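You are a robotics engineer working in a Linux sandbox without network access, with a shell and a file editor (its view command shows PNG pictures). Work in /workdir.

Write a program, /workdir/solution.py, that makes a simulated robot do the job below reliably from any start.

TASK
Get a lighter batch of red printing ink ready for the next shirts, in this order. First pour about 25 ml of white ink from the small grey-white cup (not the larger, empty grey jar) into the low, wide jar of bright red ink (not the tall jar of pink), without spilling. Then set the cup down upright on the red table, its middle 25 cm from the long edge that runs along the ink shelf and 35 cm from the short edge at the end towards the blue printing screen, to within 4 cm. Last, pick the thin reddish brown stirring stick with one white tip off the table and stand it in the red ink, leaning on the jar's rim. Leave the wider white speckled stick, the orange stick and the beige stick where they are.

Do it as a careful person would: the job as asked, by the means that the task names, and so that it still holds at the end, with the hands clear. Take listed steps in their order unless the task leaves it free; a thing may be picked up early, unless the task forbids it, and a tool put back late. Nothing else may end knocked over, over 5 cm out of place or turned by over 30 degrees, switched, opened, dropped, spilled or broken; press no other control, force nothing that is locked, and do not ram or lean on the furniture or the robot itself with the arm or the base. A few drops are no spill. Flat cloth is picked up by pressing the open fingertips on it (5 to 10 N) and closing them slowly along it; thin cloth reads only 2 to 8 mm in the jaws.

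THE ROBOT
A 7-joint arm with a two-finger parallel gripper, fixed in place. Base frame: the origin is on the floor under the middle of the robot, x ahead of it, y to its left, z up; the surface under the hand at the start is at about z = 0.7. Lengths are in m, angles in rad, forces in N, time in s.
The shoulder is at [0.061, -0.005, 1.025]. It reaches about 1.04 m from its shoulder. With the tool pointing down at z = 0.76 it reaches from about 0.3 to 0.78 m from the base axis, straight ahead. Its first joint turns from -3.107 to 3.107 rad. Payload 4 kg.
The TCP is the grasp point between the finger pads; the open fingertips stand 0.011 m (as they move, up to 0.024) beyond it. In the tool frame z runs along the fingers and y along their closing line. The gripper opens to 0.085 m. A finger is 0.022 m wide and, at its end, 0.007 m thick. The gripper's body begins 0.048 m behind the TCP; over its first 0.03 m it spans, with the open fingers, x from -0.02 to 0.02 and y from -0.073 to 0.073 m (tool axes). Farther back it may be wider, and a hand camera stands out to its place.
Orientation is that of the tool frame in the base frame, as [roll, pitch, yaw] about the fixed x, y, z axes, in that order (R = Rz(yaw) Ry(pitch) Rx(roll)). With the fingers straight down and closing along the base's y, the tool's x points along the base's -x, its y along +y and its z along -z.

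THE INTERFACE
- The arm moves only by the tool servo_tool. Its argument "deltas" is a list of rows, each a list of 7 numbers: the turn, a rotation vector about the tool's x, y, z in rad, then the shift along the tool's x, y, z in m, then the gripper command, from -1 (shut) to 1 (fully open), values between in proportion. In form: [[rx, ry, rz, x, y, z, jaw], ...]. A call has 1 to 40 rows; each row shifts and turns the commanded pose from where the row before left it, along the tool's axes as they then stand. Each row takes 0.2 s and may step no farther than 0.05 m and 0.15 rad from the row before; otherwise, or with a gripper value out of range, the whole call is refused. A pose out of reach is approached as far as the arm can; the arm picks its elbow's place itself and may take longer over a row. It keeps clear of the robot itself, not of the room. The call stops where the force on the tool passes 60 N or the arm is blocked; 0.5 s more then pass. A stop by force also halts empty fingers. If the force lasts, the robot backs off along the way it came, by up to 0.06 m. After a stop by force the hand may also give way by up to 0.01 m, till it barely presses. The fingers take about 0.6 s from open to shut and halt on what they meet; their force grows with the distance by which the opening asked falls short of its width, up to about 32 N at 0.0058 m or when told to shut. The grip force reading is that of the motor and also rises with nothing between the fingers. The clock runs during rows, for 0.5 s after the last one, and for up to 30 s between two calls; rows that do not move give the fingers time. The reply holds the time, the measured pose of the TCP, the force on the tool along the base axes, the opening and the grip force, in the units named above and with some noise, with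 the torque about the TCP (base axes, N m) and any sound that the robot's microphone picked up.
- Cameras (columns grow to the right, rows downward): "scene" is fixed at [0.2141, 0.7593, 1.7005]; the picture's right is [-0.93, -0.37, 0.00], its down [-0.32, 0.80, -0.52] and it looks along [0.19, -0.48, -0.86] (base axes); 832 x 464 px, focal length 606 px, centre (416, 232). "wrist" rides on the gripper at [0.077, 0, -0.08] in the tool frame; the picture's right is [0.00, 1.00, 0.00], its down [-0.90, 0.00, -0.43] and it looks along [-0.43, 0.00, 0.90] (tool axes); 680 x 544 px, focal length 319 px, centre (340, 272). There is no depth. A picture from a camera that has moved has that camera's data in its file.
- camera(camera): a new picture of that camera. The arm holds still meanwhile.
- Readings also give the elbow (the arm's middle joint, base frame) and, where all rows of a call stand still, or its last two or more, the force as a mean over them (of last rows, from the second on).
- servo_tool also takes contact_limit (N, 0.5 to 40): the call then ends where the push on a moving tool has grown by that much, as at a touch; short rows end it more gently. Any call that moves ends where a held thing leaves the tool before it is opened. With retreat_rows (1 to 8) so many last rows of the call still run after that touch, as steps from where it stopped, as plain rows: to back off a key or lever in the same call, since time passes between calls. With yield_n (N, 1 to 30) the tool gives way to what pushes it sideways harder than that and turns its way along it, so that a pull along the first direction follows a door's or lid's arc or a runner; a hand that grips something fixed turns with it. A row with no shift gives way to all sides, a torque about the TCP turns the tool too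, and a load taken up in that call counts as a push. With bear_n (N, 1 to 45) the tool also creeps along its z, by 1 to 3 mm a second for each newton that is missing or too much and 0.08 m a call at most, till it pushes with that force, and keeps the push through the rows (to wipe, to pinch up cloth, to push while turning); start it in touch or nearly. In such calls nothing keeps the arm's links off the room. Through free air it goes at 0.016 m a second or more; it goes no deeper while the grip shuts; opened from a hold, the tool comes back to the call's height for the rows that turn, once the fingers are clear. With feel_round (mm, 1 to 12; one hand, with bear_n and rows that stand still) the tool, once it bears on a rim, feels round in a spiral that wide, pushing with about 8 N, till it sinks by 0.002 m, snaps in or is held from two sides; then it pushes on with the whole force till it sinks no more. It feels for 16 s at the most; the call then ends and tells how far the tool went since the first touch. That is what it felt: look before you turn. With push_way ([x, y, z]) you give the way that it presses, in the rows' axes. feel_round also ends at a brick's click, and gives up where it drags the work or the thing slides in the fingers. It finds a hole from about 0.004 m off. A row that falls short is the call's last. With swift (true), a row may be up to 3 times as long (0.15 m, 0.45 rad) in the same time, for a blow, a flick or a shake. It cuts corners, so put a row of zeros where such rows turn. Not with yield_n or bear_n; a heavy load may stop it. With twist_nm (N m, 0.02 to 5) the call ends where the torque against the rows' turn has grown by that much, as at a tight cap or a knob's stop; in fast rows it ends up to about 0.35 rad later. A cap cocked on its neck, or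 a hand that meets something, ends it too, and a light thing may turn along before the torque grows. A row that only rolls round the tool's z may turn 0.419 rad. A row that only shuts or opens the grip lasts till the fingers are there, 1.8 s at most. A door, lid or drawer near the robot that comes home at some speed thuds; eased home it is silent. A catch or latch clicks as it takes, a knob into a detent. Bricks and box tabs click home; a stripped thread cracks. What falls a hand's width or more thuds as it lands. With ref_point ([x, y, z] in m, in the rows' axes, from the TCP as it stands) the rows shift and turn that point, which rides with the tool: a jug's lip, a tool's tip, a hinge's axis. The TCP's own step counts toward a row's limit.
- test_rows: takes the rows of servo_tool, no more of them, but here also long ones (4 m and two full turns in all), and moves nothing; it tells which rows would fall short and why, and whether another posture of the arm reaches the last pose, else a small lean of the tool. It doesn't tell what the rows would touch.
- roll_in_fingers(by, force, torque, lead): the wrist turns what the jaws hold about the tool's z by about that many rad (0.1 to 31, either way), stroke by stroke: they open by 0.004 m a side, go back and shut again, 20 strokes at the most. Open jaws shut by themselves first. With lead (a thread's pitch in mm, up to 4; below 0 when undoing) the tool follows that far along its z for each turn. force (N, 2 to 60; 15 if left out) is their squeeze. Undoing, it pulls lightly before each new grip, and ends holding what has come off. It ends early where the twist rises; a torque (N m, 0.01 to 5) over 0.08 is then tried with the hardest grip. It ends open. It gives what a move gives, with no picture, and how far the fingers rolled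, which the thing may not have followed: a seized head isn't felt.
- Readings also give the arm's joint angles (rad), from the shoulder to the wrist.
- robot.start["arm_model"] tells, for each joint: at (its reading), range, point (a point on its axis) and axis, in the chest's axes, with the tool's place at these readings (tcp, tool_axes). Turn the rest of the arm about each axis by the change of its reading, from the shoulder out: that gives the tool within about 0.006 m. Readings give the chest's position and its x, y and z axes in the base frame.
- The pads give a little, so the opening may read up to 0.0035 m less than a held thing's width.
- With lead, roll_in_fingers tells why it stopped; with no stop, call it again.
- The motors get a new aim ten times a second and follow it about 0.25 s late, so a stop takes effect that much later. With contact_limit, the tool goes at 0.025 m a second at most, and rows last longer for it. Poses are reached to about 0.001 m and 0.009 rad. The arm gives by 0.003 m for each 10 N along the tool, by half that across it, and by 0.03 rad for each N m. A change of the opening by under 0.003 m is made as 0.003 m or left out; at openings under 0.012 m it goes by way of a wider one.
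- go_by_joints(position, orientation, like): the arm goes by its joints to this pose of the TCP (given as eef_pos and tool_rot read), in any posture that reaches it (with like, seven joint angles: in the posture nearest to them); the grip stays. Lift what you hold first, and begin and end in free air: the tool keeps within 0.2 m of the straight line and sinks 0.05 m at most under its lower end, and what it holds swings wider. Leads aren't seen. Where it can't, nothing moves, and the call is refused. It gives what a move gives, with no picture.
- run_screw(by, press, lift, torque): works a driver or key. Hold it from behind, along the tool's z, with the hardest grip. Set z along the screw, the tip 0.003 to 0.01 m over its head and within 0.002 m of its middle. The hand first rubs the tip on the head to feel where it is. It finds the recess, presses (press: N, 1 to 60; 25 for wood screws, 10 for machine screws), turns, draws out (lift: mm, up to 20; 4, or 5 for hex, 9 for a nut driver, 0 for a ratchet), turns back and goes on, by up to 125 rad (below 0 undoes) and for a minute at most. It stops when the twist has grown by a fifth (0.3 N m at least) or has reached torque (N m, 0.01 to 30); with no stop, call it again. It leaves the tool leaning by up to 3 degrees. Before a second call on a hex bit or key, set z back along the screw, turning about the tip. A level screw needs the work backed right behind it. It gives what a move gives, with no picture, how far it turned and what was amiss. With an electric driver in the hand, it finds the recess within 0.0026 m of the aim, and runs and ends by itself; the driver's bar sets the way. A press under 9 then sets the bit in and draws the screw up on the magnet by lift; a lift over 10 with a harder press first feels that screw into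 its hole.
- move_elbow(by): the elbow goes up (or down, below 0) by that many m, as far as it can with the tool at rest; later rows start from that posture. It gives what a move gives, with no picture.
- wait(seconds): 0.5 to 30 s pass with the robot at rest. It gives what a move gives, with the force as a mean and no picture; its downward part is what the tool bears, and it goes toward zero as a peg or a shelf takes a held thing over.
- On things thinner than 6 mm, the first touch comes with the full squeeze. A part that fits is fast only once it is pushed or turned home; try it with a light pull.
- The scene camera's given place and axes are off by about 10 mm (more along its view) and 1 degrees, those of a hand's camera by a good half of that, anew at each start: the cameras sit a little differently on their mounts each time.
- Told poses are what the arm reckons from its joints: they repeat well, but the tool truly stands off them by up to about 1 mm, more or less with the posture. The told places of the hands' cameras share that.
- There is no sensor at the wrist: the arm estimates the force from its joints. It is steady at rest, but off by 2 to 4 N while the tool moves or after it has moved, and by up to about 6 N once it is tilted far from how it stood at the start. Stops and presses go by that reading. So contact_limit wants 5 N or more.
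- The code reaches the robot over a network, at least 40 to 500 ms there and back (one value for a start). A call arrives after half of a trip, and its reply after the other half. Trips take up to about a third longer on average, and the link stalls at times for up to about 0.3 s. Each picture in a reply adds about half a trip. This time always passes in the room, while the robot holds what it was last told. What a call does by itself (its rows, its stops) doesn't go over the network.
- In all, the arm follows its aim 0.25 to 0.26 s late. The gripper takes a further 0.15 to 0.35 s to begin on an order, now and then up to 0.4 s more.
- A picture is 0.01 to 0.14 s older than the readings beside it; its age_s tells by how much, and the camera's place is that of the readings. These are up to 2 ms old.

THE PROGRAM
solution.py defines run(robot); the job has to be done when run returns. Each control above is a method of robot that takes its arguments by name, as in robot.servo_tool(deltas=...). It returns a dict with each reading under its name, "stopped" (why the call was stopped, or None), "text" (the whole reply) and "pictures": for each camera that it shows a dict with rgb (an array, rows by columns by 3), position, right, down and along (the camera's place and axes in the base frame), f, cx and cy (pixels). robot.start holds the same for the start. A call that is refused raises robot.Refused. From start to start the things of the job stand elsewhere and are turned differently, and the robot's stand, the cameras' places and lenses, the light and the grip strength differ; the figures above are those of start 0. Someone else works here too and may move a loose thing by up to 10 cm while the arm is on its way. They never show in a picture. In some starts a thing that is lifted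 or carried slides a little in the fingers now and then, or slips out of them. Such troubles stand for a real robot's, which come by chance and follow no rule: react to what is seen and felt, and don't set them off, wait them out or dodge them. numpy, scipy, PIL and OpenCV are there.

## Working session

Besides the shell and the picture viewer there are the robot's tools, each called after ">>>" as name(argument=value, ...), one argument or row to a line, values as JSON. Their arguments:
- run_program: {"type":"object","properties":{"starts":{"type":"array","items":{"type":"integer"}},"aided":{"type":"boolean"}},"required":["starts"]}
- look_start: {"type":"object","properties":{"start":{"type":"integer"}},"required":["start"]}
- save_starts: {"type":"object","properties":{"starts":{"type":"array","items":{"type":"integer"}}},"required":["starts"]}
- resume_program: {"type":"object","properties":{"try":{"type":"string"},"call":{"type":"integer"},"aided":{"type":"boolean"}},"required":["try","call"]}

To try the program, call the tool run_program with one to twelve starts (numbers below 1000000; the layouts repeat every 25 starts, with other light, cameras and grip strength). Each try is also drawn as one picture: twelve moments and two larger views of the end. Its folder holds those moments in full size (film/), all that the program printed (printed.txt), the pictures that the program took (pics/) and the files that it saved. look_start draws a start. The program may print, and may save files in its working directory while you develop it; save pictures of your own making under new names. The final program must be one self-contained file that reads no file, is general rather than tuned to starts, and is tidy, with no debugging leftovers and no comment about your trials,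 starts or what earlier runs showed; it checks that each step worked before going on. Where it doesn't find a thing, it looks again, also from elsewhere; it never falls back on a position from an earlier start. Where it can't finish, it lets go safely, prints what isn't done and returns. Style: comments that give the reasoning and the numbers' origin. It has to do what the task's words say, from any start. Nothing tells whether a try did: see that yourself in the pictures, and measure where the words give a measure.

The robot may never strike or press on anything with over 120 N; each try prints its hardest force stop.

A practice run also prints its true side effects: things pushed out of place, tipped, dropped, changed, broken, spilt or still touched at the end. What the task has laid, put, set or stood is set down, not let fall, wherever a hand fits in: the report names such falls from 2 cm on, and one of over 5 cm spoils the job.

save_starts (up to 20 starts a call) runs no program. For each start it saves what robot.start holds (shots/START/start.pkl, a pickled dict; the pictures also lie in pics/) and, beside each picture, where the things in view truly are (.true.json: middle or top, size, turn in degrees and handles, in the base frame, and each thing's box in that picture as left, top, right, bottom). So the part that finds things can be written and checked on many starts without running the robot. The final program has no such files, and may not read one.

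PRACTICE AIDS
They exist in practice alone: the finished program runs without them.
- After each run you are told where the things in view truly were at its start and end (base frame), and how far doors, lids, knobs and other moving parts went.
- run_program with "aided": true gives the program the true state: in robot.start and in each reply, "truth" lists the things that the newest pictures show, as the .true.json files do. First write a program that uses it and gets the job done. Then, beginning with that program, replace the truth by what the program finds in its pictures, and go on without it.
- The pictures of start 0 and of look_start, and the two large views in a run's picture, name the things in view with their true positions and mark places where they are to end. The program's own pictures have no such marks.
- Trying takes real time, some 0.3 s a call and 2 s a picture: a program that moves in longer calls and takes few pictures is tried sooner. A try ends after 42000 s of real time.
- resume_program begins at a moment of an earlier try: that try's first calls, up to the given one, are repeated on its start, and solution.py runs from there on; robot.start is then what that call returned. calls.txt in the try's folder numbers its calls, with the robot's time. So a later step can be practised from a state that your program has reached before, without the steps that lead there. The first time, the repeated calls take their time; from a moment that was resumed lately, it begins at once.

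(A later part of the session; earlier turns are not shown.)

```bash
cd /workdir; ls; ls src dev; wc -l src/*.py; cat mk.sh; cat dev/wrap.py; cat dev/x_dose.py
```

```text
__pycache__
both.sh
dev
mk.sh
mont.py
pics
runs
shots
show.py
solution.py
src
start0
t1.py
t10.py
t11.py
t12.py
t13.py
t14.py
t15.py
t16.py
t17.py
t18.py
t19.py
t2.py
t20.py
t21.py
t22.py
t23.py
t24.py
t25.py
t26.py
t27.py
t28.py
t29.py
t3.py
t30.py
t31.py
t32.py
t33.py
t34.py
t35.py
t36.py
t37.py
t38.py
t39.py
t4.py
t40.py
t41.py
t42.py
t43.py
t44.py
t45.py
t46.py
t47.py
t48.py
t49.py
t5.py
t6.py
t7.py
t8.py
t9.py
tr.py
v
dev:
axis.py
base.py
cache.py
cuplevel.py
e1.py
e10.py
e11.py
e12.py
e13.py
e2.py
e3.py
e4.py
e5.py
e6.py
e7.py
e8.py
e9.py
ed.py
off.py
old_c_sense.txt
old_e_job.txt
src_before_pour
vis0.py
wrap.py
x_cal.py
x_dose.py
x_flow.py
x_scale.py
x_survey.py
x_weigh.py

src:
a_head.py
b_view.py
c_sense.py
d_arm.py
e_job.py
  115 src/a_head.py
  307 src/b_view.py
  240 src/c_sense.py
  127 src/d_arm.py
  546 src/e_job.py
 1335 total
#!/bin/bash
# mk.sh [extra dev files]: build solution.py
cd /workdir; cat src/*.py "$@" > solution.py; python -m py_compile solution.py && wc -l solution.py


# ================= development only
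import pickle, time, traceback, sys
TRACE = open('trace.txt', 'w')
class Rec:
    def __init__(s, robot):
        s._r = robot; s.start = robot.start; s.Refused = robot.Refused; s.log = [('start', robot.start)]; s.t = 0
    def __getattr__(s, name):
        f = getattr(s._r, name)
        def call(**kw):
            st = [x.name for x in traceback.extract_stack()[:-1] if x.name not in ('call', 'run', 'do', '<module>', 'wrapped', 'run_rows')]
            tag = '/'.join(st[-4:])
            try: d = f(**kw)
            except s._r.Refused as e:
                print('REFUSED', name, tag, str(e)[:200], file=TRACE); raise
            s.t = d.get('t', s.t)
            if name == 'test_rows':
                if 'every row' not in d['text']: print('  test_rows:', d['text'][:160].replace('\n', ' '), file=TRACE)
            else:
                d = dict(d); d['call'] = (name, kw); s.log.append((tag, d))
            if d.get('stopped'): print(f'[{s.t}] stop in {tag}:', d['stopped'][:60], d.get('eef_pos'), file=TRACE)
            if 'sound' in d.get('text', '').lower(): print(f'[{s.t}] SOUND', tag, [l for l in d['text'].split('\n') if 'sound' in l.lower()])
            return d
        return call
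def trace(cls, name, show):
    f = getattr(cls, name)
    def wrapped(self, *a, **k):
        t0 = time.process_time(); r = f(self, *a, **k)
        try: print(f'[{self.robot.t}] {name}:', show(self, r, *a, **k), file=TRACE, flush=True)
        except Exception as e: print('trace failed', name, repr(e))
        return r
    setattr(cls, name, wrapped)
mm = lambda v: np.round(np.array(v, float) * 1e3, 1).tolist()
def true_of(job, name):
    for _, d in reversed(job.robot.log):
        for t in d.get('truth') or []:
            if t['name'] == name and not (name == 'stirring stick' and abs(t['size'][2] - 0.215) > 0.001): return t
TN = {CUP: 'white mixing cup', JAR: 'red ink jar'}
def err(job, v):
    t = true_of(job, TN[v]); return mm(job.rims[v] - [*t['centre'][:2], 0.7 + v.height]) if t else mm(job.rims[v])
trace(Job, 'calibrate', lambda j, r: ('mount', mm(j.arm.mount[:3]), np.round(np.degrees(j.arm.mount[3:]), 2).tolist(), err(j, CUP), err(j, JAR)))
def spot_show(j, r):
    tb = true_of(j, 'folding table')
    if not tb: return mm(j.spot)
    y = rad(tb['yaw']); o = j.spot - tb['top']
    return 'uv', mm([o @ heading(y), o @ heading(y + np.pi / 2)]), 'half', mm(j.table.half)
trace(Job, 'find_spot', spot_show)
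trace(Job, 'see', lambda j, r, v, view: (v.name, None if r is None else mm(r), err(j, v)))
trace(Job, 'search', lambda j, r, v, views: (v.name, r, err(j, v) if r else None))
def choose_show(j, r, options, what, but=None):
    lab = r[1]; lab = lab if isinstance(lab, tuple) else (lab,)
    az = bearing(r[0][1].place)
    return what, [round(np.degrees(l)) if np.ndim(l) == 0 else mm(l - j.spot) for l in lab if l is not None], 'az', round(np.degrees(az)), 'room', mm(j.clearance(r[0], but)), 'stretch', mm(j.arm.stretch(r[0]))
trace(Job, 'choose', choose_show)
def cup_show(j, r):
    p = j.load_pose(); t = true_of(j, TN[CUP])
    return 'hold', mm(j.hold.place), 'fill', round(j.fill), 'w', j.arm.opening, j.arm.reply['gripper_force'], t and (mm(p.place - 0.047 * p.axes[:, 2] - t['centre']), t['tilt'])
trace(Job, 'check_cup', cup_show)
def stick_show(j, r, *a):
    t = true_of(j, 'stirring stick')
    return r and (mm(r.place - 0.1075 * r.axes[:, 0] - (t['centre'] if t else 0)), round(float(np.degrees(bearing(r.axes[:, 0]))), 1), t and t['yaw'])
trace(Job, 'search_stick', stick_show)
trace(Job, 'ink_runs', lambda j, r: (round(float(np.degrees(j.cup_tilt())), 2), r, j.arm.opening, (true_of(j, TN[CUP]) or {}).get('tilt')))
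trace(Job, 'start_flow', lambda j, r, *a: round(float(np.degrees(r)), 2))
_lip, _match = ink_over_lip, jar_match
def ink_over_lip(*a):
    r = _lip(*a); print('   lip', round(r * 1e3, 1), end='', file=TRACE); return r
def jar_match(*a):
    r = _match(*a); print('   match', round(r, 2), end='', file=TRACE); return r
_ink = ink_in_cup
def ink_in_cup(view, rim):
    r = _ink(view, rim); print('   ink_in_cup', r and round(r, 1), file=TRACE); return r
_run = run
def run(robot):
    rec = Rec(robot)
    try: _run(rec)
    except Exception: traceback.print_exc(file=sys.stdout)
    finally:
        print('end at', rec.t, 'calls', len(rec.log), 'low elbow', min(d['elbow'][2] for _, d in rec.log if 'elbow' in d)); pickle.dump(rec.log, open('log.pkl', 'wb'))

LIP_AHEAD = 0.085
SIDES = rad([-45, 45])
def _run(robot):
    T0 = time.time(); job = Job(robot); job.attempt(job.survey); job.attempt(job.take_cup); arm = job.arm
    plan = job.reach_jar(); brim = brim_tilt(job.fill); extra = 16 + 8 * ((job.fill * 100) % 1)
    job.tip(plan, rad(40)); job.look(); job.tip(plan, brim + rad(extra)); t0 = robot.t; F = []
    while robot.t < t0 + 8:
        arm.run_rows([[0] * 6 + [arm.jaw]] * 2); F.append((round(robot.t - t0, 1), arm.reply['mean force'][2])); job.look()
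    print('fill', round(job.fill, 1), 'brim', round(np.degrees(brim), 1), 'tilt', round(np.degrees(job.cup_tilt()), 1), 'true', true_of(job, TN[CUP])['tilt'], 'grip', arm.reply['gripper_force'],
          'F', ' '.join(f'{t}:{round(100 * (f - F[0][1]))}' for t, f in F))
    job.tip(plan, 0)
    for k in range(2): arm.wait(2.5); job.check_cup()
    print('real', round(time.time() - T0))
```

```bash
cd /workdir; cat src/a_*.py src/b_*.py
```

```text
"""Pour 25 ml of white ink into the red ink, set the cup down, stand the stick in the jar.

All things are found with the hand camera. Its mounting error is solved for from several
views of the two rims, because the open jaws clear the cup by only 2 mm a side.
Lengths are in m, in the base frame, unless a name or comment says otherwise.
"""
from collections import namedtuple
from copy import copy
from functools import cached_property

import cv2
import numpy as np
from scipy import ndimage
from scipy.optimize import least_squares
from scipy.spatial.transform import Rotation

rad = np.radians
UP = np.array([0.0, 0.0, 1.0])

# From the task's words.
TABLE_Z = 0.70
DOSE_ML = 25.0
FROM_SHELF_EDGE = 0.25
FROM_SCREEN_EDGE = 0.35

# The things' own measures: outer radius of the rim and its height over the table.
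Vessel = namedtuple("Vessel", "name radius height")
CUP = Vessel("cup", 0.041, 0.094)
JAR = Vessel("red jar", 0.057, 0.085)
CUP_BORE = 0.0385          # inner radius
JAR_BORE = 0.053           # inner radius at the rim
JAR_FLOOR = 0.004          # inner floor over the table
CUP_DEPTH = 0.09           # inner floor under the rim
STICK_LENGTH = 0.215
STICK_TIP = 0.085          # length of its white part
STICK_WIDTH = 0.011
STICK_THICKNESS = 0.004
TABLE_TRIM = 0.012         # pale metal strip round the red top
TABLE_HANDLE = 0.013       # the carrying handle widens the outline at a short edge

Pose = namedtuple("Pose", "place axes")      # axes: a frame's x, y and z as columns


class Retry(Exception):
    """A step went wrong in a way that a fresh look and another go may mend."""


class GiveUp(Exception):
    """A step cannot be finished; the message says why."""


def unit(vector):
    return vector / np.linalg.norm(vector)


def heading(angle):
    """Level unit vectors at these angles from the base's x."""
    return np.stack([np.cos(angle), np.sin(angle), np.zeros_like(angle, float)], -1)


def bearing(vector):
    return np.arctan2(vector[1], vector[0])


def wrap(angle):
    return (angle + np.pi) % (2 * np.pi) - np.pi


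def at_height(point, z):
    return np.array([point[0], point[1], z])


def level_distance(a, b):
    return np.hypot(a[0] - b[0], a[1] - b[1])


def tool_axes(way, lean):
    """Tool axes with the camera's side towards `way`, the fingers swung that way by `lean`."""
    x = np.cos(lean) * heading(way) + np.sin(lean) * UP
    z = np.sin(lean) * heading(way) - np.cos(lean) * UP
    return np.column_stack([x, np.cross(z, x), z])


def turn(rotation_vector):
    return Rotation.from_rotvec(rotation_vector).as_matrix()


def tipped(towards, angle):
    """The turn that tips an upright thing over towards this bearing."""
    return turn(angle * heading(towards + np.pi / 2))


def shifted(pose, shift):
    return Pose(pose.place + shift, pose.axes)


def raised(pose, z):
    return Pose(at_height(pose.place, max(pose.place[2], z)), pose.axes)


def relative(pose, frame):
    """`pose` as seen from `frame`."""
    return Pose((pose.place - frame.place) @ frame.axes, frame.axes.T @ pose.axes)


def between(poses, step, angle):
    """The path through these poses, after the first, in steps of at most this length and angle."""
    path = []
    for start, end in zip(poses, poses[1:]):
        shift = end.place - start.place
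        twist = Rotation.from_matrix(end.axes @ start.axes.T).as_rotvec()
        count = int(max(np.linalg.norm(shift) / step, np.linalg.norm(twist) / angle) - 1e-6) + 1
        path += [Pose(start.place + share * shift, turn(share * twist) @ start.axes)
                 for share in np.arange(1, count + 1) / count]
    return path
# ---------------------------------------------------------------- pictures

class View:
    """One picture with its camera. `mount` is the camera's error (shift and turn in its own
    axes); hand views share one array, so a better estimate improves the earlier ones too."""

    def __init__(self, picture, mount):
        self.rgb = np.asarray(picture["rgb"], np.float32)
        self.told_place = np.array(picture["position"], float)
        axes = np.column_stack([picture["right"], picture["down"], picture["along"]])
        self.told_axes = Rotation.from_matrix(axes).as_matrix()
        self.focal = picture["f"]
        self.middle = np.array([picture["cx"], picture["cy"]]) - 0.5
        self.mount = mount
        self.open = np.ones(self.rgb.shape[:2], np.float32)   # 0 where the hand is in the way

    def pose(self, mount=None):
        mount = self.mount if mount is None else mount
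        return (self.told_place + self.told_axes @ mount[:3],
                self.told_axes @ Rotation.from_rotvec(mount[3:]).as_matrix())

    def seen_from(self, frame):
        """The same picture, with its camera's place given in this frame."""
        other = copy(self)
        other.told_place, other.told_axes = relative(Pose(self.told_place, self.told_axes), frame)
        return other

    def project(self, points):
        place, axes = self.pose()
        local = (points - place) @ axes
        return self.middle + self.focal * local[..., :2] / np.maximum(local[..., 2:], 1e-3)

    def rays(self, pixels, mount=None):
        place, axes = self.pose(mount)
        flat = (pixels - self.middle) / self.focal
        return place, np.concatenate([flat, np.ones_like(flat[..., :1])], -1) @ axes.T

    def cast(self, pixels, z, mount=None):
        """Where these pixels' rays meet the level plane at height z."""
        place, rays = self.rays(pixels, mount)
        return place + rays * (z - place[2]) / np.minimum(rays[..., 2:], -1e-3)

    def sample(self, image, points):
        """The image at a two-dimensional array of points; 0 outside the picture."""
        pixels = np.clip(self.project(points), -9, 9999).astype(np.float32)
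        return cv2.remap(image, pixels, None, cv2.INTER_LINEAR)

    def sees(self, points):
        return self.sample(self.open, points) > 0.99

    def hide(self, points):
        """Mark the outline of these points as covered."""
        pixels = np.clip(self.project(points), -3000, 3000).astype(np.int32)
        cv2.fillConvexPoly(self.open, cv2.convexHull(pixels), 0)

    @cached_property
    def tints(self):
        """Redness and yellowness as logarithms of colour ratios, which shade leaves alone."""
        red, green, blue = np.log(cv2.GaussianBlur(self.rgb, (0, 0), 0.7) + 1).transpose(2, 0, 1)
        return red - (green + blue) / 2, green - blue

    def table_mask(self):
        # The red top has redness 0.6 to 1.25 (less in glare) and yellowness near 0.13 of that.
        # Red ink is far redder, pink has negative yellowness, wood and orange have much more.
        redness, yellowness = self.tints
        excess = yellowness - 0.13 * redness
        mask = (redness > 0.35) & (redness < 1.45) & (excess > -0.1) & (excess < 0.2)
        return (mask & (self.rgb[..., 0] > 40)).astype(np.float32)


def level_grid(middle, half, cell, z, axes=np.eye(3)):
    """Points of a level grid; its first index runs along axes[0], its second along axes[1]."""
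    first, second = (np.arange(-h, h + cell / 2, cell) for h in np.broadcast_to(half, 2))
    return at_height(middle, z) + first[:, None, None] * axes[0] + second[None, :, None] * axes[1]


def disk(radius):
    return cv2.getStructuringElement(cv2.MORPH_ELLIPSE, (2 * radius + 1, 2 * radius + 1))


def correlate(image, kernel):
    return cv2.filter2D(image.astype(np.float32), -1, kernel.astype(np.float32),
                        borderType=cv2.BORDER_CONSTANT)


# ---------------------------------------------------------------- the table

class Table:
    """The red top as a rectangle. axes[0] runs along it, axes[1] across it away from the robot."""

    def __init__(self, views):
        cell = 0.005
        grid = level_grid(np.zeros(2), 1.3, cell, TABLE_Z)
        red, outline = np.zeros((2, *grid.shape[:2]), bool)
        for view in views:
            # In one picture the trim parts the top from other reddish things, which are
            # narrower than 7 cm or cover less than 20 by 20 cm.
            mask = (view.sample(view.table_mask(), grid) > 0.5).astype(np.uint8)
            labels, _ = ndimage.label(cv2.morphologyEx(mask, cv2.MORPH_OPEN, disk(7)))
            top = (labels > 0) & (np.bincount(labels.ravel())[labels] * cell ** 2 > 0.04)
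            red |= top
            outline |= top & ~ndimage.binary_erosion(top) & ndimage.binary_erosion(view.sees(grid), disk(3))
        if not red.any():
            raise Retry("the red table is not in view")
        points = grid[red]

        def sharpness(angle):
            """Seen along the table's edges, the outline's points pile up."""
            offsets = grid[outline] @ heading(angle + np.array([0, np.pi / 2])).T
            piles = [np.histogram(each, np.arange(-2, 2, 0.001))[0].astype(float) for each in offsets.T]
            return (ndimage.gaussian_filter1d(piles, 4) ** 2).sum()

        def spans(angle):
            low, high = np.percentile(points @ heading(angle + np.array([0, np.pi / 2])).T,
                                      [0.2, 99.8], axis=0)
            return low - TABLE_TRIM, high + TABLE_TRIM

        angle = max(rad(np.arange(0, 90, 0.25)), key=sharpness)
        low, high = spans(angle)
        if (high - low)[1] > (high - low)[0]:
            angle += np.pi / 2
        if points.mean(0) @ heading(angle + np.pi / 2) < 0:
            angle += np.pi
        low, high = spans(angle)
        self.axes = heading(angle + np.array([0, np.pi / 2]))
        self.middle = at_height((low + high) / 2 @ self.axes, TABLE_Z)
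        self.half = (high - low) / 2
        self.direction = bearing(np.median(points, axis=0))

    def point(self, along, across):
        return self.middle + along * self.axes[0] + across * self.axes[1]

    def settle_edge(self, views, axis, side):
        """Move one edge to where red gives way to the pale trim; False if no view shows that."""
        outward, sideways = side * self.axes[axis], self.axes[1 - axis]
        cell, reach = 0.002, 0.12
        grid = level_grid(self.middle + self.half[axis] * outward,
                          (reach, self.half[1 - axis] - 0.06), cell, TABLE_Z, (outward, sideways))
        steps = np.zeros(grid.shape[:2], bool)
        for view in views:
            red = view.sample(view.table_mask(), grid) > 0.5
            pale = view.sees(grid) & (view.sample(view.tints[0], grid) < 0.25)
            green = view.sample(view.rgb[..., 1], grid)
            steps[3:-2] |= red[:-5] & red[2:-3] & ~red[3:-2] & pale[5:] & (green[5:] > 1.3 * green[:-5])
        length = ndimage.maximum_filter1d(steps, 3, axis=0).sum(1) * cell
        if length.max() < 0.15:        # a jar's outline never runs straight for that long
            return False
        shift = length.argmax() * cell - reach + TABLE_TRIM
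        self.half[axis] += shift / 2
        self.middle = self.middle + outward * shift / 2
        return True

    def screen_end(self, views):
        """+1 or -1: the end of axes[0] with the printing screen, a large even patch of sky
        blue (the blue jar is darker, the floor greyer, the rags are ragged); 0 if unseen."""
        best, end = 0, 0
        for view in views:
            redness, yellowness = view.tints
            green = view.rgb[..., 1]
            rough = cv2.blur(abs(green - cv2.GaussianBlur(green, (0, 0), 2)), (7, 7))
            blue = (redness < -0.18) & (redness > -0.8) & (yellowness < -0.08) & (yellowness > -0.4)
            blue = (blue & (green > 70) & (rough < 3)).astype(np.uint8)
            labels, count = ndimage.label(cv2.morphologyEx(blue, cv2.MORPH_OPEN, disk(5)))
            for label in range(1, count + 1):
                pixels = np.argwhere(labels == label)[:, ::-1]
                along = (view.cast(pixels.mean(0), TABLE_Z) - self.middle) @ self.axes[0]
                if len(pixels) > max(best, 600) and abs(along) > self.half[0]:
                    best, end = len(pixels), int(np.sign(along))
        return end


# ---------------------------------------------------------------- rims

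def rim_scores(view, vessel, grid, cell):
    """For each grid point, how well the vessel's mouth fits there (0 to 1), and the share of
    its rim that is in sight. It needs edges along a ring of its radius, and its colour inside."""
    patch = np.log(view.sample(view.rgb, grid) + 30)
    seen = cv2.erode(view.sees(grid).astype(np.uint8), disk(1))
    first, second = (ndimage.gaussian_filter(patch, (1, 1, 0), order=order)
                     for order in ((1, 0, 0), (0, 1, 0)))
    # Doubling the edge's angle makes light-to-dark and dark-to-light count alike.
    twice = ((first + 1j * second) ** 2).sum(-1) / ((first ** 2 + second ** 2).sum(-1) + 0.03 ** 2)
    reach = int(vessel.radius / cell) + 3
    steps = np.arange(-reach, reach + 1) * cell
    offsets = steps[:, None] + 1j * steps[None]
    ring = np.exp(-0.5 * ((abs(offsets) - vessel.radius) / 0.0015) ** 2)
    ring /= ring.sum()
    share = correlate(seen, ring)
    edges = (correlate(twice.real * seen, ring * np.cos(2 * np.angle(offsets)))
             + correlate(twice.imag * seen, ring * np.sin(2 * np.angle(offsets))))

    inside = abs(offsets) < vessel.radius - 0.004

    def part(colour):
        return (correlate(view.sample(colour.astype(np.float32), grid) * seen, inside)
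                / (correlate(seen, inside) + 1))

    redness, yellowness = view.tints
    if vessel is CUP:
        colour = part((abs(redness) < 0.2) & (abs(yellowness) < 0.15) & (view.rgb[..., 1] > 45)) ** 2
    else:
        # Glare and white ink may bleach much of the red ink. The jar's inner wall has a
        # redness over 2.1, which nothing in the pink jar reaches.
        red = yellowness < 0.12
        colour = (np.minimum(part(red & (redness > 1.2)) / 0.35, 1)
                  * np.minimum(0.4 + part(red & (redness > 2.1)) / 0.1, 1))
    return np.clip(edges, 0, 1) / np.maximum(share, 0.5) * colour, share


def rim_candidates(views, vessel, middle, half, axes=np.eye(3)):
    """Likely places of the rim's middle, best first. Only at its true height do views agree."""
    cell = 0.002
    grid = level_grid(middle, np.add(half, vessel.radius), cell, TABLE_Z + vessel.height, axes)
    total, weight = 0, 0.3
    for view in views:
        score, share = rim_scores(view, vessel, grid, cell)
        # Until the camera's mounting error is known, views may disagree by about 1 cm.
        slack = disk(5 if len(views) > 1 else 0)
        total, weight = total + cv2.dilate(score, slack) * (share > 0.6), weight + (share > 0.6)
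    score = cv2.GaussianBlur((total / weight).astype(np.float32), (0, 0), 2 if len(views) > 1 else 0.5)
    peaks = np.argwhere((score == ndimage.maximum_filter(score, 41)) & (score > 0.15))
    return [(score[i, j], grid[i, j]) for i, j in sorted(peaks, key=lambda p: -score[tuple(p)])[:3]]


def rim_contrast(view, vessel):
    """An image in which the rim is brighter than whatever lies behind it."""
    red, green, blue = view.rgb.transpose(2, 0, 1)
    return (green + blue) / 2 if vessel is CUP else red - green / 2


def strongest_fall(view, image, points):
    """Along each row of points, the pixel where the image falls most steeply, and how steeply."""
    fall = -ndimage.gaussian_filter1d(view.sample(image, points), 3, axis=1, order=1)
    index = fall.argmax(1)
    rows = np.arange(len(points))
    return view.project(points[rows, index]), fall[rows, index]


Rim = namedtuple("Rim", "view pixels middle radius")


def trace_rim(view, vessel, guess):
    """Fit the rim's outer edge near `guess`, at its height; None if no clean circle is there."""
    circle = np.array([guess[0], guess[1], vessel.radius])
    for width in (0.006, 0.003):
        middle = at_height(circle, guess[2])
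        outward = heading(rad(np.arange(0, 360, 3.0)))
        # Where the camera looks at the outer wall, the rim has no clean outline.
        outward = outward[outward @ (view.pose()[0] - middle) < vessel.radius + 0.01]
        points = middle + (circle[2] + np.linspace(-width, width, 61))[:, None] * outward[:, None]
        points = points[view.sees(points).all(1)]
        if len(points) < 35:
            return None
        pixels, _ = strongest_fall(view, rim_contrast(view, vessel), points)
        found = view.cast(pixels, guess[2])[:, :2]

        def misses(c):
            return np.append(np.linalg.norm(found - c[:2], axis=1) - c[2], c[2] - vessel.radius)

        circle = least_squares(misses, circle, loss="cauchy", f_scale=0.0005).x
    good = abs(misses(circle)[:-1]) < 0.0008
    if good.mean() < 0.6 or abs(circle[2] / vessel.radius - 1) > 0.1:
        return None
    return Rim(view, pixels[good], at_height(circle, guess[2]), circle[2])


def find_rim(view, vessel, near, half=0.13):
    """The rim within `half` of `near`; the default covers a thing that was moved by 10 cm."""
    for score, place in rim_candidates([view], vessel, near, half):
        rim = trace_rim(view, vessel, at_height(place, near[2])) if score > 0.25 else None
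        if rim:
            return rim
    return None


def solve_mount(sightings):
    """The hand camera's mounting error, from each vessel's rims as seen from several sides.
    Returns it, and for each vessel its rim's middle and the median miss of each sighting."""
    def misses(x):
        return {vessel: [np.linalg.norm((rim.view.cast(rim.pixels, c[2], x[:6]) - c[:3])[:, :2], axis=1) - c[3]
                         for rim in rims]
                for (vessel, rims), c in zip(sightings.items(), x[6:].reshape(-1, 4))}

    start = np.concatenate([np.zeros(6)] + [[*rims[-1].middle[:2], TABLE_Z + vessel.height, vessel.radius]
                                            for vessel, rims in sightings.items()])
    # The told error is some 6 mm and 0.6 degrees; an edge point is good to about 0.4 mm.
    spread = np.array([0.006] * 3 + [0.012] * 3 + [1, 1, 0.0003, 0.001] * len(sightings))
    x = least_squares(lambda x: np.concatenate(sum(misses(x).values(), []) + [0.0004 * (x - start) / spread]),
                      start, loss="soft_l1", f_scale=0.0004, x_scale=0.001).x
    return (x[:6], dict(zip(sightings, x[6:].reshape(-1, 4)[:, :3])),
            {vessel: [np.median(abs(m)) for m in each] for vessel, each in misses(x).items()})


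def hide_hand(view, place, axes, opening):
    """Mark the fingers and the palm in a hand view, from the gripper's told measures."""
    def box(half_x, ys, z):
        return [(x, y, z) for x in (-half_x, half_x) for y in ys]

    tip = 0.026 - 0.15 * opening
    parts = [box(0.023, (-0.075, 0.075), -0.046) + box(0.023, (-0.075, 0.075), -0.06)]
    for side in (-1, 1):
        parts.append(box(0.013, side * (opening / 2 + np.array([-0.002, 0.01])), tip)
                     + box(0.021, side * (opening / 2 + np.array([-0.008, 0.035])), -0.04))
    for part in parts:
        view.hide(place + np.array(part) @ axes.T)
```

```bash
cd /workdir; cat src/c_*.py src/d_*.py
```

```text
# ---------------------------------------------------------------- the held cup and its ink

# A cup that is held at a tilt for DRAIN_TIME keeps a certain volume, however full it was. That
# is 110 ml at `tilt`, and 1 ml less for each `per_ml` more. Plain geometry gives 63 degrees
# and 0.16; ink heaps up behind the lip, the more so if it is a paste that films the wall.
Ink = namedtuple("Ink", "tilt per_ml")
PASTE = Ink(rad(77.1), rad(0.227))
RUNNY = Ink(rad(70.0), rad(0.16))
DRAIN_TIME = 9.0
ML_PER_DEPTH = 1e6 * np.pi * CUP_BORE ** 2
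RING_DEPTH = 0.086         # the dark ring round the bare floor begins this far under the rim


def circle_through(view, pixels, radius, middle, free=np.eye(3)):
    """Move a level circle's middle along the `free` directions until most of these pixels lie
    on it. Returns the middle and the share of the pixels that do."""
    def misses(shift):
        trial = middle + shift @ free
        return np.linalg.norm((view.cast(pixels, trial[2]) - trial)[:, :2], axis=1) - radius

    shift = np.zeros(len(free))
    for slack in (0.001, 0.0002):
        shift = least_squares(misses, shift, loss="cauchy", f_scale=slack, x_scale=0.001).x
    return middle + shift @ free, np.mean(abs(misses(shift)) < 0.0004)


def held_rim(view, up):
    """The middle of the rim, in a view from the cup's reckoned frame; None if unclear. The palm
    hides its rear, and ink its lowest part. It has a strong outer edge and a faint inner one."""
    image = np.log(cv2.GaussianBlur(view.rgb, (0, 0), 0.7) + 30)
    outward = heading(rad(np.arange(-140, 141, 3.0)))
    outward = outward[outward @ up > -0.8]
    middles = np.mgrid[-16:17, -4:5, -32:9:2].reshape(3, -1).T * 0.0005
    score = 0
    for radius, contrast in ((CUP.radius, 0.4), (CUP_BORE, 0.1)):
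        inside, outside = (view.sample(image, middles[:, None] + (radius + offset) * outward)
                           for offset in (-0.0006, 0.0006))
        score += np.tanh(np.linalg.norm(outside - inside, axis=-1) / contrast).mean(1)
    middle = middles[score.argmax()]
    points = middle + (CUP.radius + np.linspace(-0.0015, 0.0015, 31))[:, None] * outward[:, None]
    slope = ndimage.gaussian_filter1d(view.sample(view.rgb, points), 3, axis=1, order=1)
    edge = points[np.arange(len(points)), np.linalg.norm(slope, axis=-1).argmax(1)]
    middle, fit = circle_through(view, view.project(edge), CUP.radius, middle)
    return middle if fit > 0.5 else None


def wall_ends(view, rim, bearings):
    """Going down the cup's inner wall at these bearings: the pixels of the first sharp edge, and
    whether the picture turns brighter there. Shading changes slowly, so a median takes it out."""
    outward, deep = heading(bearings), rim - 0.06 * UP
    start = view.cast(view.project(rim + CUP_BORE * outward - 0.025 * UP), deep[2])
    steps = (deep + 0.02 * outward - start) / 240
    points = start[:, None] + np.arange(240)[:, None] * steps[:, None]
    image = view.sample(cv2.GaussianBlur(view.rgb.mean(-1), (0, 0), 0.8), points)
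    slope = np.gradient(ndimage.gaussian_filter(image, 1.5), axis=1) / (image + 20)
    slope = (slope - ndimage.median_filter(slope, (1, 41))) / np.linalg.norm(steps, axis=1)[:, None]
    edges = (abs(slope) == ndimage.maximum_filter1d(abs(slope), 7)) & (abs(slope) > 60)     # 6 % a mm
    first = np.arange(len(edges)), edges.argmax(1)
    return view.project(points[first]), slope[first][edges.any(1)] > 0


def ink_level(view, rim, up):
    """The middle of the ink's surface in the upright cup, and its ml; Nones if unclear."""
    pixels, _ = wall_ends(view, rim, rad(np.arange(0, 360, 1.0)))
    middle, fit = circle_through(view, pixels, CUP_BORE, rim - 0.06 * UP)
    return (middle, ML_PER_DEPTH * (CUP_DEPTH - rim[2] + middle[2])) if fit > 0.6 else (None, None)


def ink_mark(view, rim, up, fill):
    """The middle of a circle on the tipped cup's upper wall, and the kind of ink. A paste leaves
    a bright film up to its old level; runny ink bares a dark ring round the floor."""
    pixels, brighter = wall_ends(view, rim, bearing(up) + rad(np.arange(-45, 46, 1.0)))
    ink = PASTE if 2 * brighter.sum() > len(brighter) else RUNNY
    depth = CUP_DEPTH - fill / ML_PER_DEPTH if ink is PASTE else RING_DEPTH
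    middle, fit = circle_through(view, pixels, CUP_BORE, rim - depth * UP, np.eye(3)[:1])
    return (middle, ink) if fit > 0.3 else (None, None)


def seat_of_cup(view, cup, inner_circle):
    """The held cup's true frame, from its reckoned one, and what else `inner_circle` tells.
    The rim gives its place; a circle deep inside, how far it has swung between the pads."""
    for _ in range(3):
        local, up = view.seen_from(cup), UP @ cup.axes
        rim = held_rim(local, up)
        if rim is None:
            return None, None
        inner, finding = inner_circle(local, rim, up)
        swing = 0 if inner is None else np.arctan2(inner[0] - rim[0], rim[2] - inner[2])
        cup = Pose(cup.place + cup.axes @ rim, cup.axes @ turn([0, -swing, 0]))
        if abs(swing) < rad(0.5):
            break
    return cup, finding


def ink_over_lip(view, cup, rim):
    """How far white ink bulges out of the tipped cup's round outline, which shows sharply
    against the red jar. A dry lip gives under 0.5 mm, a running one over 2 mm."""
    outward = heading(bearing(-UP @ cup.axes) + rad(np.arange(-25, 26, 1.0))) @ cup.axes.T
    step = 0.0002
    points = cup.place + (CUP.radius + np.arange(-0.008, 0.008, step))[:, None] * outward[:, None]
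    behind = view.cast(view.project(points[:, 40]), rim[2])
    before_jar = np.linalg.norm(behind - rim, axis=-1) < JAR.radius - 0.002
    if before_jar.sum() < 15:
        raise Retry("the cup's lip is not over the red jar")
    return np.ptp((view.sample(view.tints[0], points) < 0.7).sum(1)[before_jar]) * step


def jar_match(view, rim):
    """How well the jar's mouth fits this place, where too little of it is in sight for a circle:
    the share of ink red just inside the rim, less that just outside. The table is less red."""
    outward = heading(rad(np.arange(0, 360, 3.0)))
    rings = rim + np.array([JAR_BORE - 0.005, JAR.radius + 0.008])[:, None, None] * outward
    seen = view.sees(rings)
    inside, outside = ((view.sample(view.tints[0], rings) > 1.3) & seen).sum(1) / (seen.sum(1) + 1)
    return inside - outside


# ---------------------------------------------------------------- the stick

def strip_contrast(view, starts, ends):
    """For each strip from start to end, how much more green it reflects than its two sides
    (a log ratio), and its redness. The reddish brown wood is twice as green as the table."""
    starts, ends = np.atleast_2d(starts, ends)
    points = starts[:, None] + np.linspace(0, 1, 25)[:, None] * (ends - starts)[:, None]
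    across = np.cross(ends - starts, UP)[:, None]
    across *= STICK_WIDTH / np.linalg.norm(across, axis=-1, keepdims=True)
    green = np.log(cv2.GaussianBlur(view.rgb[..., 1], (0, 0), 0.7) + 10)
    left, inner_left, inner_right, right = (view.sample(green, points + share * across)
                                            for share in (-0.85, -0.2, 0.2, 0.85))
    contrast = np.minimum(inner_left, inner_right) - np.maximum(left, right)
    return (np.median(contrast * view.sees(points), axis=1),
            np.median(view.sample(view.tints[0], points), axis=1))


def looks_brown(contrast, redness):
    return (contrast > 0.12) & (redness > 0.3) & (redness < 1.1)


def find_stick(view, middle, half, axes=np.eye(3)):
    """The stick lying on the table, as a frame at the end of its white tip with x pointing out
    of that end; None if unseen. The speckled stick is twice as wide and has no brown part."""
    cell, top = 0.001, TABLE_Z + STICK_THICKNESS
    grid = level_grid(middle, half, cell, top, axes)
    green = view.sample(view.rgb[..., 1], grid)
    pale = (green > 120) & (view.sample(view.tints[0], grid) < 0.22) & view.sees(grid)
    labels, _ = ndimage.label(pale)
    for label, box in enumerate(ndimage.find_objects(labels), 1):
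        points = grid[box][labels[box] == label]
        if not 0.5 < len(points) * cell ** 2 / (STICK_TIP * STICK_WIDTH) < 1.5:
            continue
        centre = points.mean(0)
        line = np.linalg.eigh(np.cov(points.T))[1][:, -1]
        if abs(np.ptp(points @ line) - STICK_TIP) > 0.012:
            continue
        for way in (bearing(line), bearing(-line)):
            tip = centre + np.ptp(points @ line) / 2 * heading(way)
            # The brown part has to carry on behind the white; it also sharpens the direction.
            ways = way + rad(np.arange(-4, 4.1, 0.25))
            contrast, redness = strip_contrast(view, centre - 0.05 * heading(ways),
                                               centre - 0.14 * heading(ways))
            if looks_brown(contrast, redness).any():
                way = np.average(ways, weights=np.maximum(contrast - contrast.max() / 2, 0))
                return Pose(at_height(tip, TABLE_Z), turn(way * UP))
    return None


def stick_lies_at(view, stick):
    """Whether the stick lies within about 7 mm of this frame, judged by the piece that the
    camera sees from just over the grip: where the brown wood turns white."""
    ahead = stick.axes[:, 0]
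    marks = (stick.place - STICK_TIP * ahead + STICK_THICKNESS * UP
             + np.linspace(-0.005, 0.005, 11)[:, None] * stick.axes[:, 1])
    brown = looks_brown(*strip_contrast(view, marks - 0.003 * ahead, marks - 0.011 * ahead))
    contrast, redness = strip_contrast(view, marks + 0.003 * ahead, marks + 0.011 * ahead)
    return bool((brown & (contrast > 0.5) & (redness < 0.22)).any())


def stick_leans_in(view, rim, way):
    """Whether the stick, its foot towards `way`, covers the jar's red wall and goes on over the
    rim. Outside it may be brighter or darker than what lies under it."""
    side, skew = (a.ravel() for a in np.meshgrid(way + np.pi + rad(np.arange(-30, 31, 1.0)),
                                                 rad(np.arange(-30, 31, 2.0))))
    rest = rim + JAR_BORE * heading(side) + STICK_THICKNESS * UP
    rising = np.cos(STICK_SLOPE) * heading(side + skew) + np.sin(STICK_SLOPE) * UP
    on_wall = strip_contrast(view, rest - 0.008 * rising, rest + 0.002 * rising)
    contrast, redness = strip_contrast(view, rest + 0.005 * rising, rest + 0.06 * rising)
    return bool((looks_brown(*on_wall) & looks_brown(abs(contrast), redness)).any())


# ---------------------------------------------------------------- free space

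class Room:
    """How far points are from the things on the table. A spot is free if some picture shows
    the red top behind it."""

    CELL = 0.01
    TALLEST = 0.25

    def __init__(self, table, views, left_out):
        flat = level_grid(table.middle, table.half + 0.15, self.CELL, TABLE_Z, table.axes)
        levels = np.arange(45)
        spots = flat.reshape(-1, 1, 3) + self.CELL * levels[:, None] * UP
        free = np.tile(levels * self.CELL >= self.TALLEST, (len(spots), 1))
        for view in views:
            red = cv2.medianBlur((view.table_mask() > 0).astype(np.uint8), 5)
            margin = view.sample(cv2.distanceTransform(red, cv2.DIST_L2, 3), spots)
            place, axes = view.pose()
            free |= margin * ((spots - place) @ axes[:, 2]) / view.focal > self.CELL / 2
        taken = ~free.reshape(*flat.shape[:2], -1)
        for middle, radius in left_out:
            taken[np.linalg.norm((flat - middle)[..., :2], axis=-1) < radius + 0.02] = False
        offsets = (flat - table.middle) @ table.axes.T
        taken &= (abs(offsets) < table.half - 0.02).all(-1)[..., None]

        # No picture clears the space right over a thing's middle, so each thing gets the
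        # height of the lowest quarter of its columns. Jars widen by a cell on the way up.
        columns = np.logical_and.accumulate(taken, axis=2).sum(2)
        things, count = ndimage.label(ndimage.binary_opening(columns > 0, disk(2)))
        tops = np.array([0] + [np.percentile(columns[things == n], 25) for n in range(1, count + 1)])
        solid = levels < ndimage.grey_dilation(tops[things], size=3)[..., None]

        # Sticks lean up to 7 cm out of jars; they hang together with them, lower than 15 cm.
        tall = solid[..., 8]
        near = ndimage.binary_dilation(tall, disk(7))[..., None] & (levels > 5) & (levels < 15)
        solid = ndimage.binary_propagation(solid & tall[..., None], np.ones((3, 3, 3)), taken & near) | solid
        solid[offsets[..., 1] > table.half[1]] = True        # the shelf's side
        self.distance = ndimage.distance_transform_edt(~solid) * self.CELL
        self.corner, self.axes = flat[0, 0], np.vstack([table.axes, UP])

    def gap(self, points):
        cells = (points - self.corner) @ self.axes.T / self.CELL
        return ndimage.map_coordinates(self.distance, np.moveaxis(cells, -1, 0), order=1,
                                       mode="nearest")


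def vessel_gap(points, vessel, rim):
    beside = np.linalg.norm((points - rim)[..., :2], axis=-1) - vessel.radius
    return np.hypot(np.maximum(beside, 0), np.maximum(points[..., 2] - rim[2], 0))


# ---------------------------------------------------------------- the arm

# The hand, its camera and the wrist as balls (x, y, z, radius) in the tool's frame.
HAND = np.array(
    [(x, side * y, z, r) for side in (-1, 1) for x, y, z, r in (
        (0, 0.047, 0, 0.013), (0, 0.048, -0.018, 0.014), (0, 0.054, -0.04, 0.02),
        (0, 0.05, -0.065, 0.025), (0.058, 0.028, -0.16, 0.03))]
    + [(0, 0, -0.08, 0.036), (0, 0, -0.115, 0.042), (0.08, 0, -0.09, 0.033), (0.055, 0, -0.125, 0.03)]
    + [(0, 0, z, 0.05) for z in (-0.16, -0.21, -0.26, -0.31)])
CAMERA = np.array([0.077, 0, -0.08])
CAMERA_LEAN = rad(25.5)        # the camera looks straight down when the tool leans by this much
FULL_OPENING = 0.085


class Arm:
    """Moves the tool along poses of the base frame, and takes the hand's pictures."""

    def __init__(self, robot):
        self.robot = robot
        self.jaw = 1.0
        self.mount = np.zeros(6)
        self.read(robot.start)
        model, chest = robot.start["arm_model"], np.array(robot.start["chest position"])
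        points = np.array(model["point"])
        self.shoulder = chest + points[1]
        self.hand_length = np.linalg.norm(points[5] - model["tcp"])

    def read(self, reply):
        self.reply = reply
        self.pose = Pose(np.array(reply["eef_pos"]),
                         Rotation.from_euler("xyz", reply["tool_rot"]).as_matrix())
        self.opening = reply["gripper_width"]
        return reply

    def rows(self, poses, step, angle, start=None):
        """Rows through these poses, from the measured pose unless `start` tells the commanded one."""
        path = [start or self.pose] + between([start or self.pose, *poses], step, angle)
        steps = [relative(end, start) for start, end in zip(path, path[1:])]
        return [[*Rotation.from_matrix(s.axes).as_rotvec().tolist(), *s.place.tolist(), self.jaw]
                for s in steps]

    def run_rows(self, rows, **options):
        """Why the rows ended early; None if they all ran."""
        for first in range(0, len(rows), 40):
            reply = self.read(self.robot.servo_tool(deltas=rows[first:first + 40], **options))
            if reply["stopped"] or "out of reach" in reply["text"]:
                return reply["stopped"] or "out of reach"
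        return None

    def move(self, poses, step=0.02, angle=0.1, start=None):
        """Move through free air; a row of 0.2 s covers `step` and `angle` at the most."""
        reason = self.run_rows(self.rows(poses, step, angle, start))
        if reason:
            raise Retry(f"the arm did not get there ({reason})")

    def feel(self, poses, force=10, step=0.005):
        """Move slowly, and stop at a touch; True if there was one. The force reading wanders
        by up to 4 N while the arm moves, so the limit has to lie above that."""
        reason = self.run_rows(self.rows(poses, step, 0.05), contact_limit=force)
        if reason and "force" not in reason:
            raise Retry(f"the arm did not get there ({reason})")
        return bool(reason)

    def rise(self, z):
        """Straight up to this height, or as far as the arm reaches."""
        if self.pose.place[2] < z - 0.005:
            self.run_rows(self.rows([raised(self.pose, z)], 0.02, 0.1))

    def reaches(self, poses):
        rows = self.rows(poses, 1.0, 0.6)
        try:
            return "every row is in reach" in self.robot.test_rows(deltas=rows)["text"]
        except self.robot.Refused:
            return False

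    def stretch(self, poses):
        """How far the wrist leaves the range in which the elbow is comfortably bent."""
        spans = np.array([np.linalg.norm(p.place - self.hand_length * p.axes[:, 2] - self.shoulder)
                          for p in poses])
        return max(0, spans.max() - 0.66, 0.33 - spans.min())

    def sweep(self, start, end):
        """Poses from `start` to `end` on an arc round the base. The hand turns so that its
        camera passes on the far side, because the last joint's stop lies on the near side."""
        azimuths = np.array([bearing(start.place), bearing(end.place)])
        azimuths[1] = azimuths[0] + wrap(azimuths[1] - azimuths[0])
        ways = np.array([bearing(pose.axes[:, 1]) + np.pi / 2 for pose in (start, end)])
        wound = np.array([np.clip(self.reply["joint angles"][6], -1, 1), 0])
        swing = np.diff(azimuths + wound + wrap(ways - azimuths - wound))[0]
        around = azimuths[1] - azimuths[0]
        unswung = Pose(turn(-around * UP) @ end.place, turn(-swing * UP) @ end.axes)
        rest = Rotation.from_matrix(unswung.axes @ start.axes.T).as_rotvec()
        count = int(max(abs(swing), abs(around), np.linalg.norm(rest)) / 0.5) + 1
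        return [Pose(turn(s * around * UP) @ (start.place + s * (unswung.place - start.place)),
                     turn(s * swing * UP) @ turn(s * rest) @ start.axes)
                for s in np.arange(count + 1) / count]

    def jump(self, pose):
        """Go to `pose` by the joints, with the elbow up and the wrist unwound; False if the arm
        cannot. The tool may sink by 5 cm on the way, so this is for high over the table."""
        azimuth = bearing(pose.place)
        like = [azimuth, 0.3, 0, 1.5, 0, 1.1, wrap(bearing(pose.axes[:, 1]) + np.pi / 2 - azimuth)]
        try:
            reply = self.robot.go_by_joints(
                position=pose.place.tolist(), like=np.array(like).tolist(),
                orientation=Rotation.from_matrix(pose.axes).as_euler("xyz").tolist())
        except self.robot.Refused:
            return False
        return not self.read(reply)["stopped"]

    def grip(self, opening):
        self.jaw = 2 * opening / FULL_OPENING - 1
        self.run_rows([[0] * 6 + [self.jaw]])
        self.wait(0.5)

    def wait(self, seconds):
        return self.read(self.robot.wait(seconds=seconds))

    def view(self, picture):
        view = View(picture, self.mount)
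        hide_hand(view, *self.pose, self.opening)
        return view

    def look(self):
        return self.view(self.robot.camera(camera="wrist")["pictures"]["wrist"])
```

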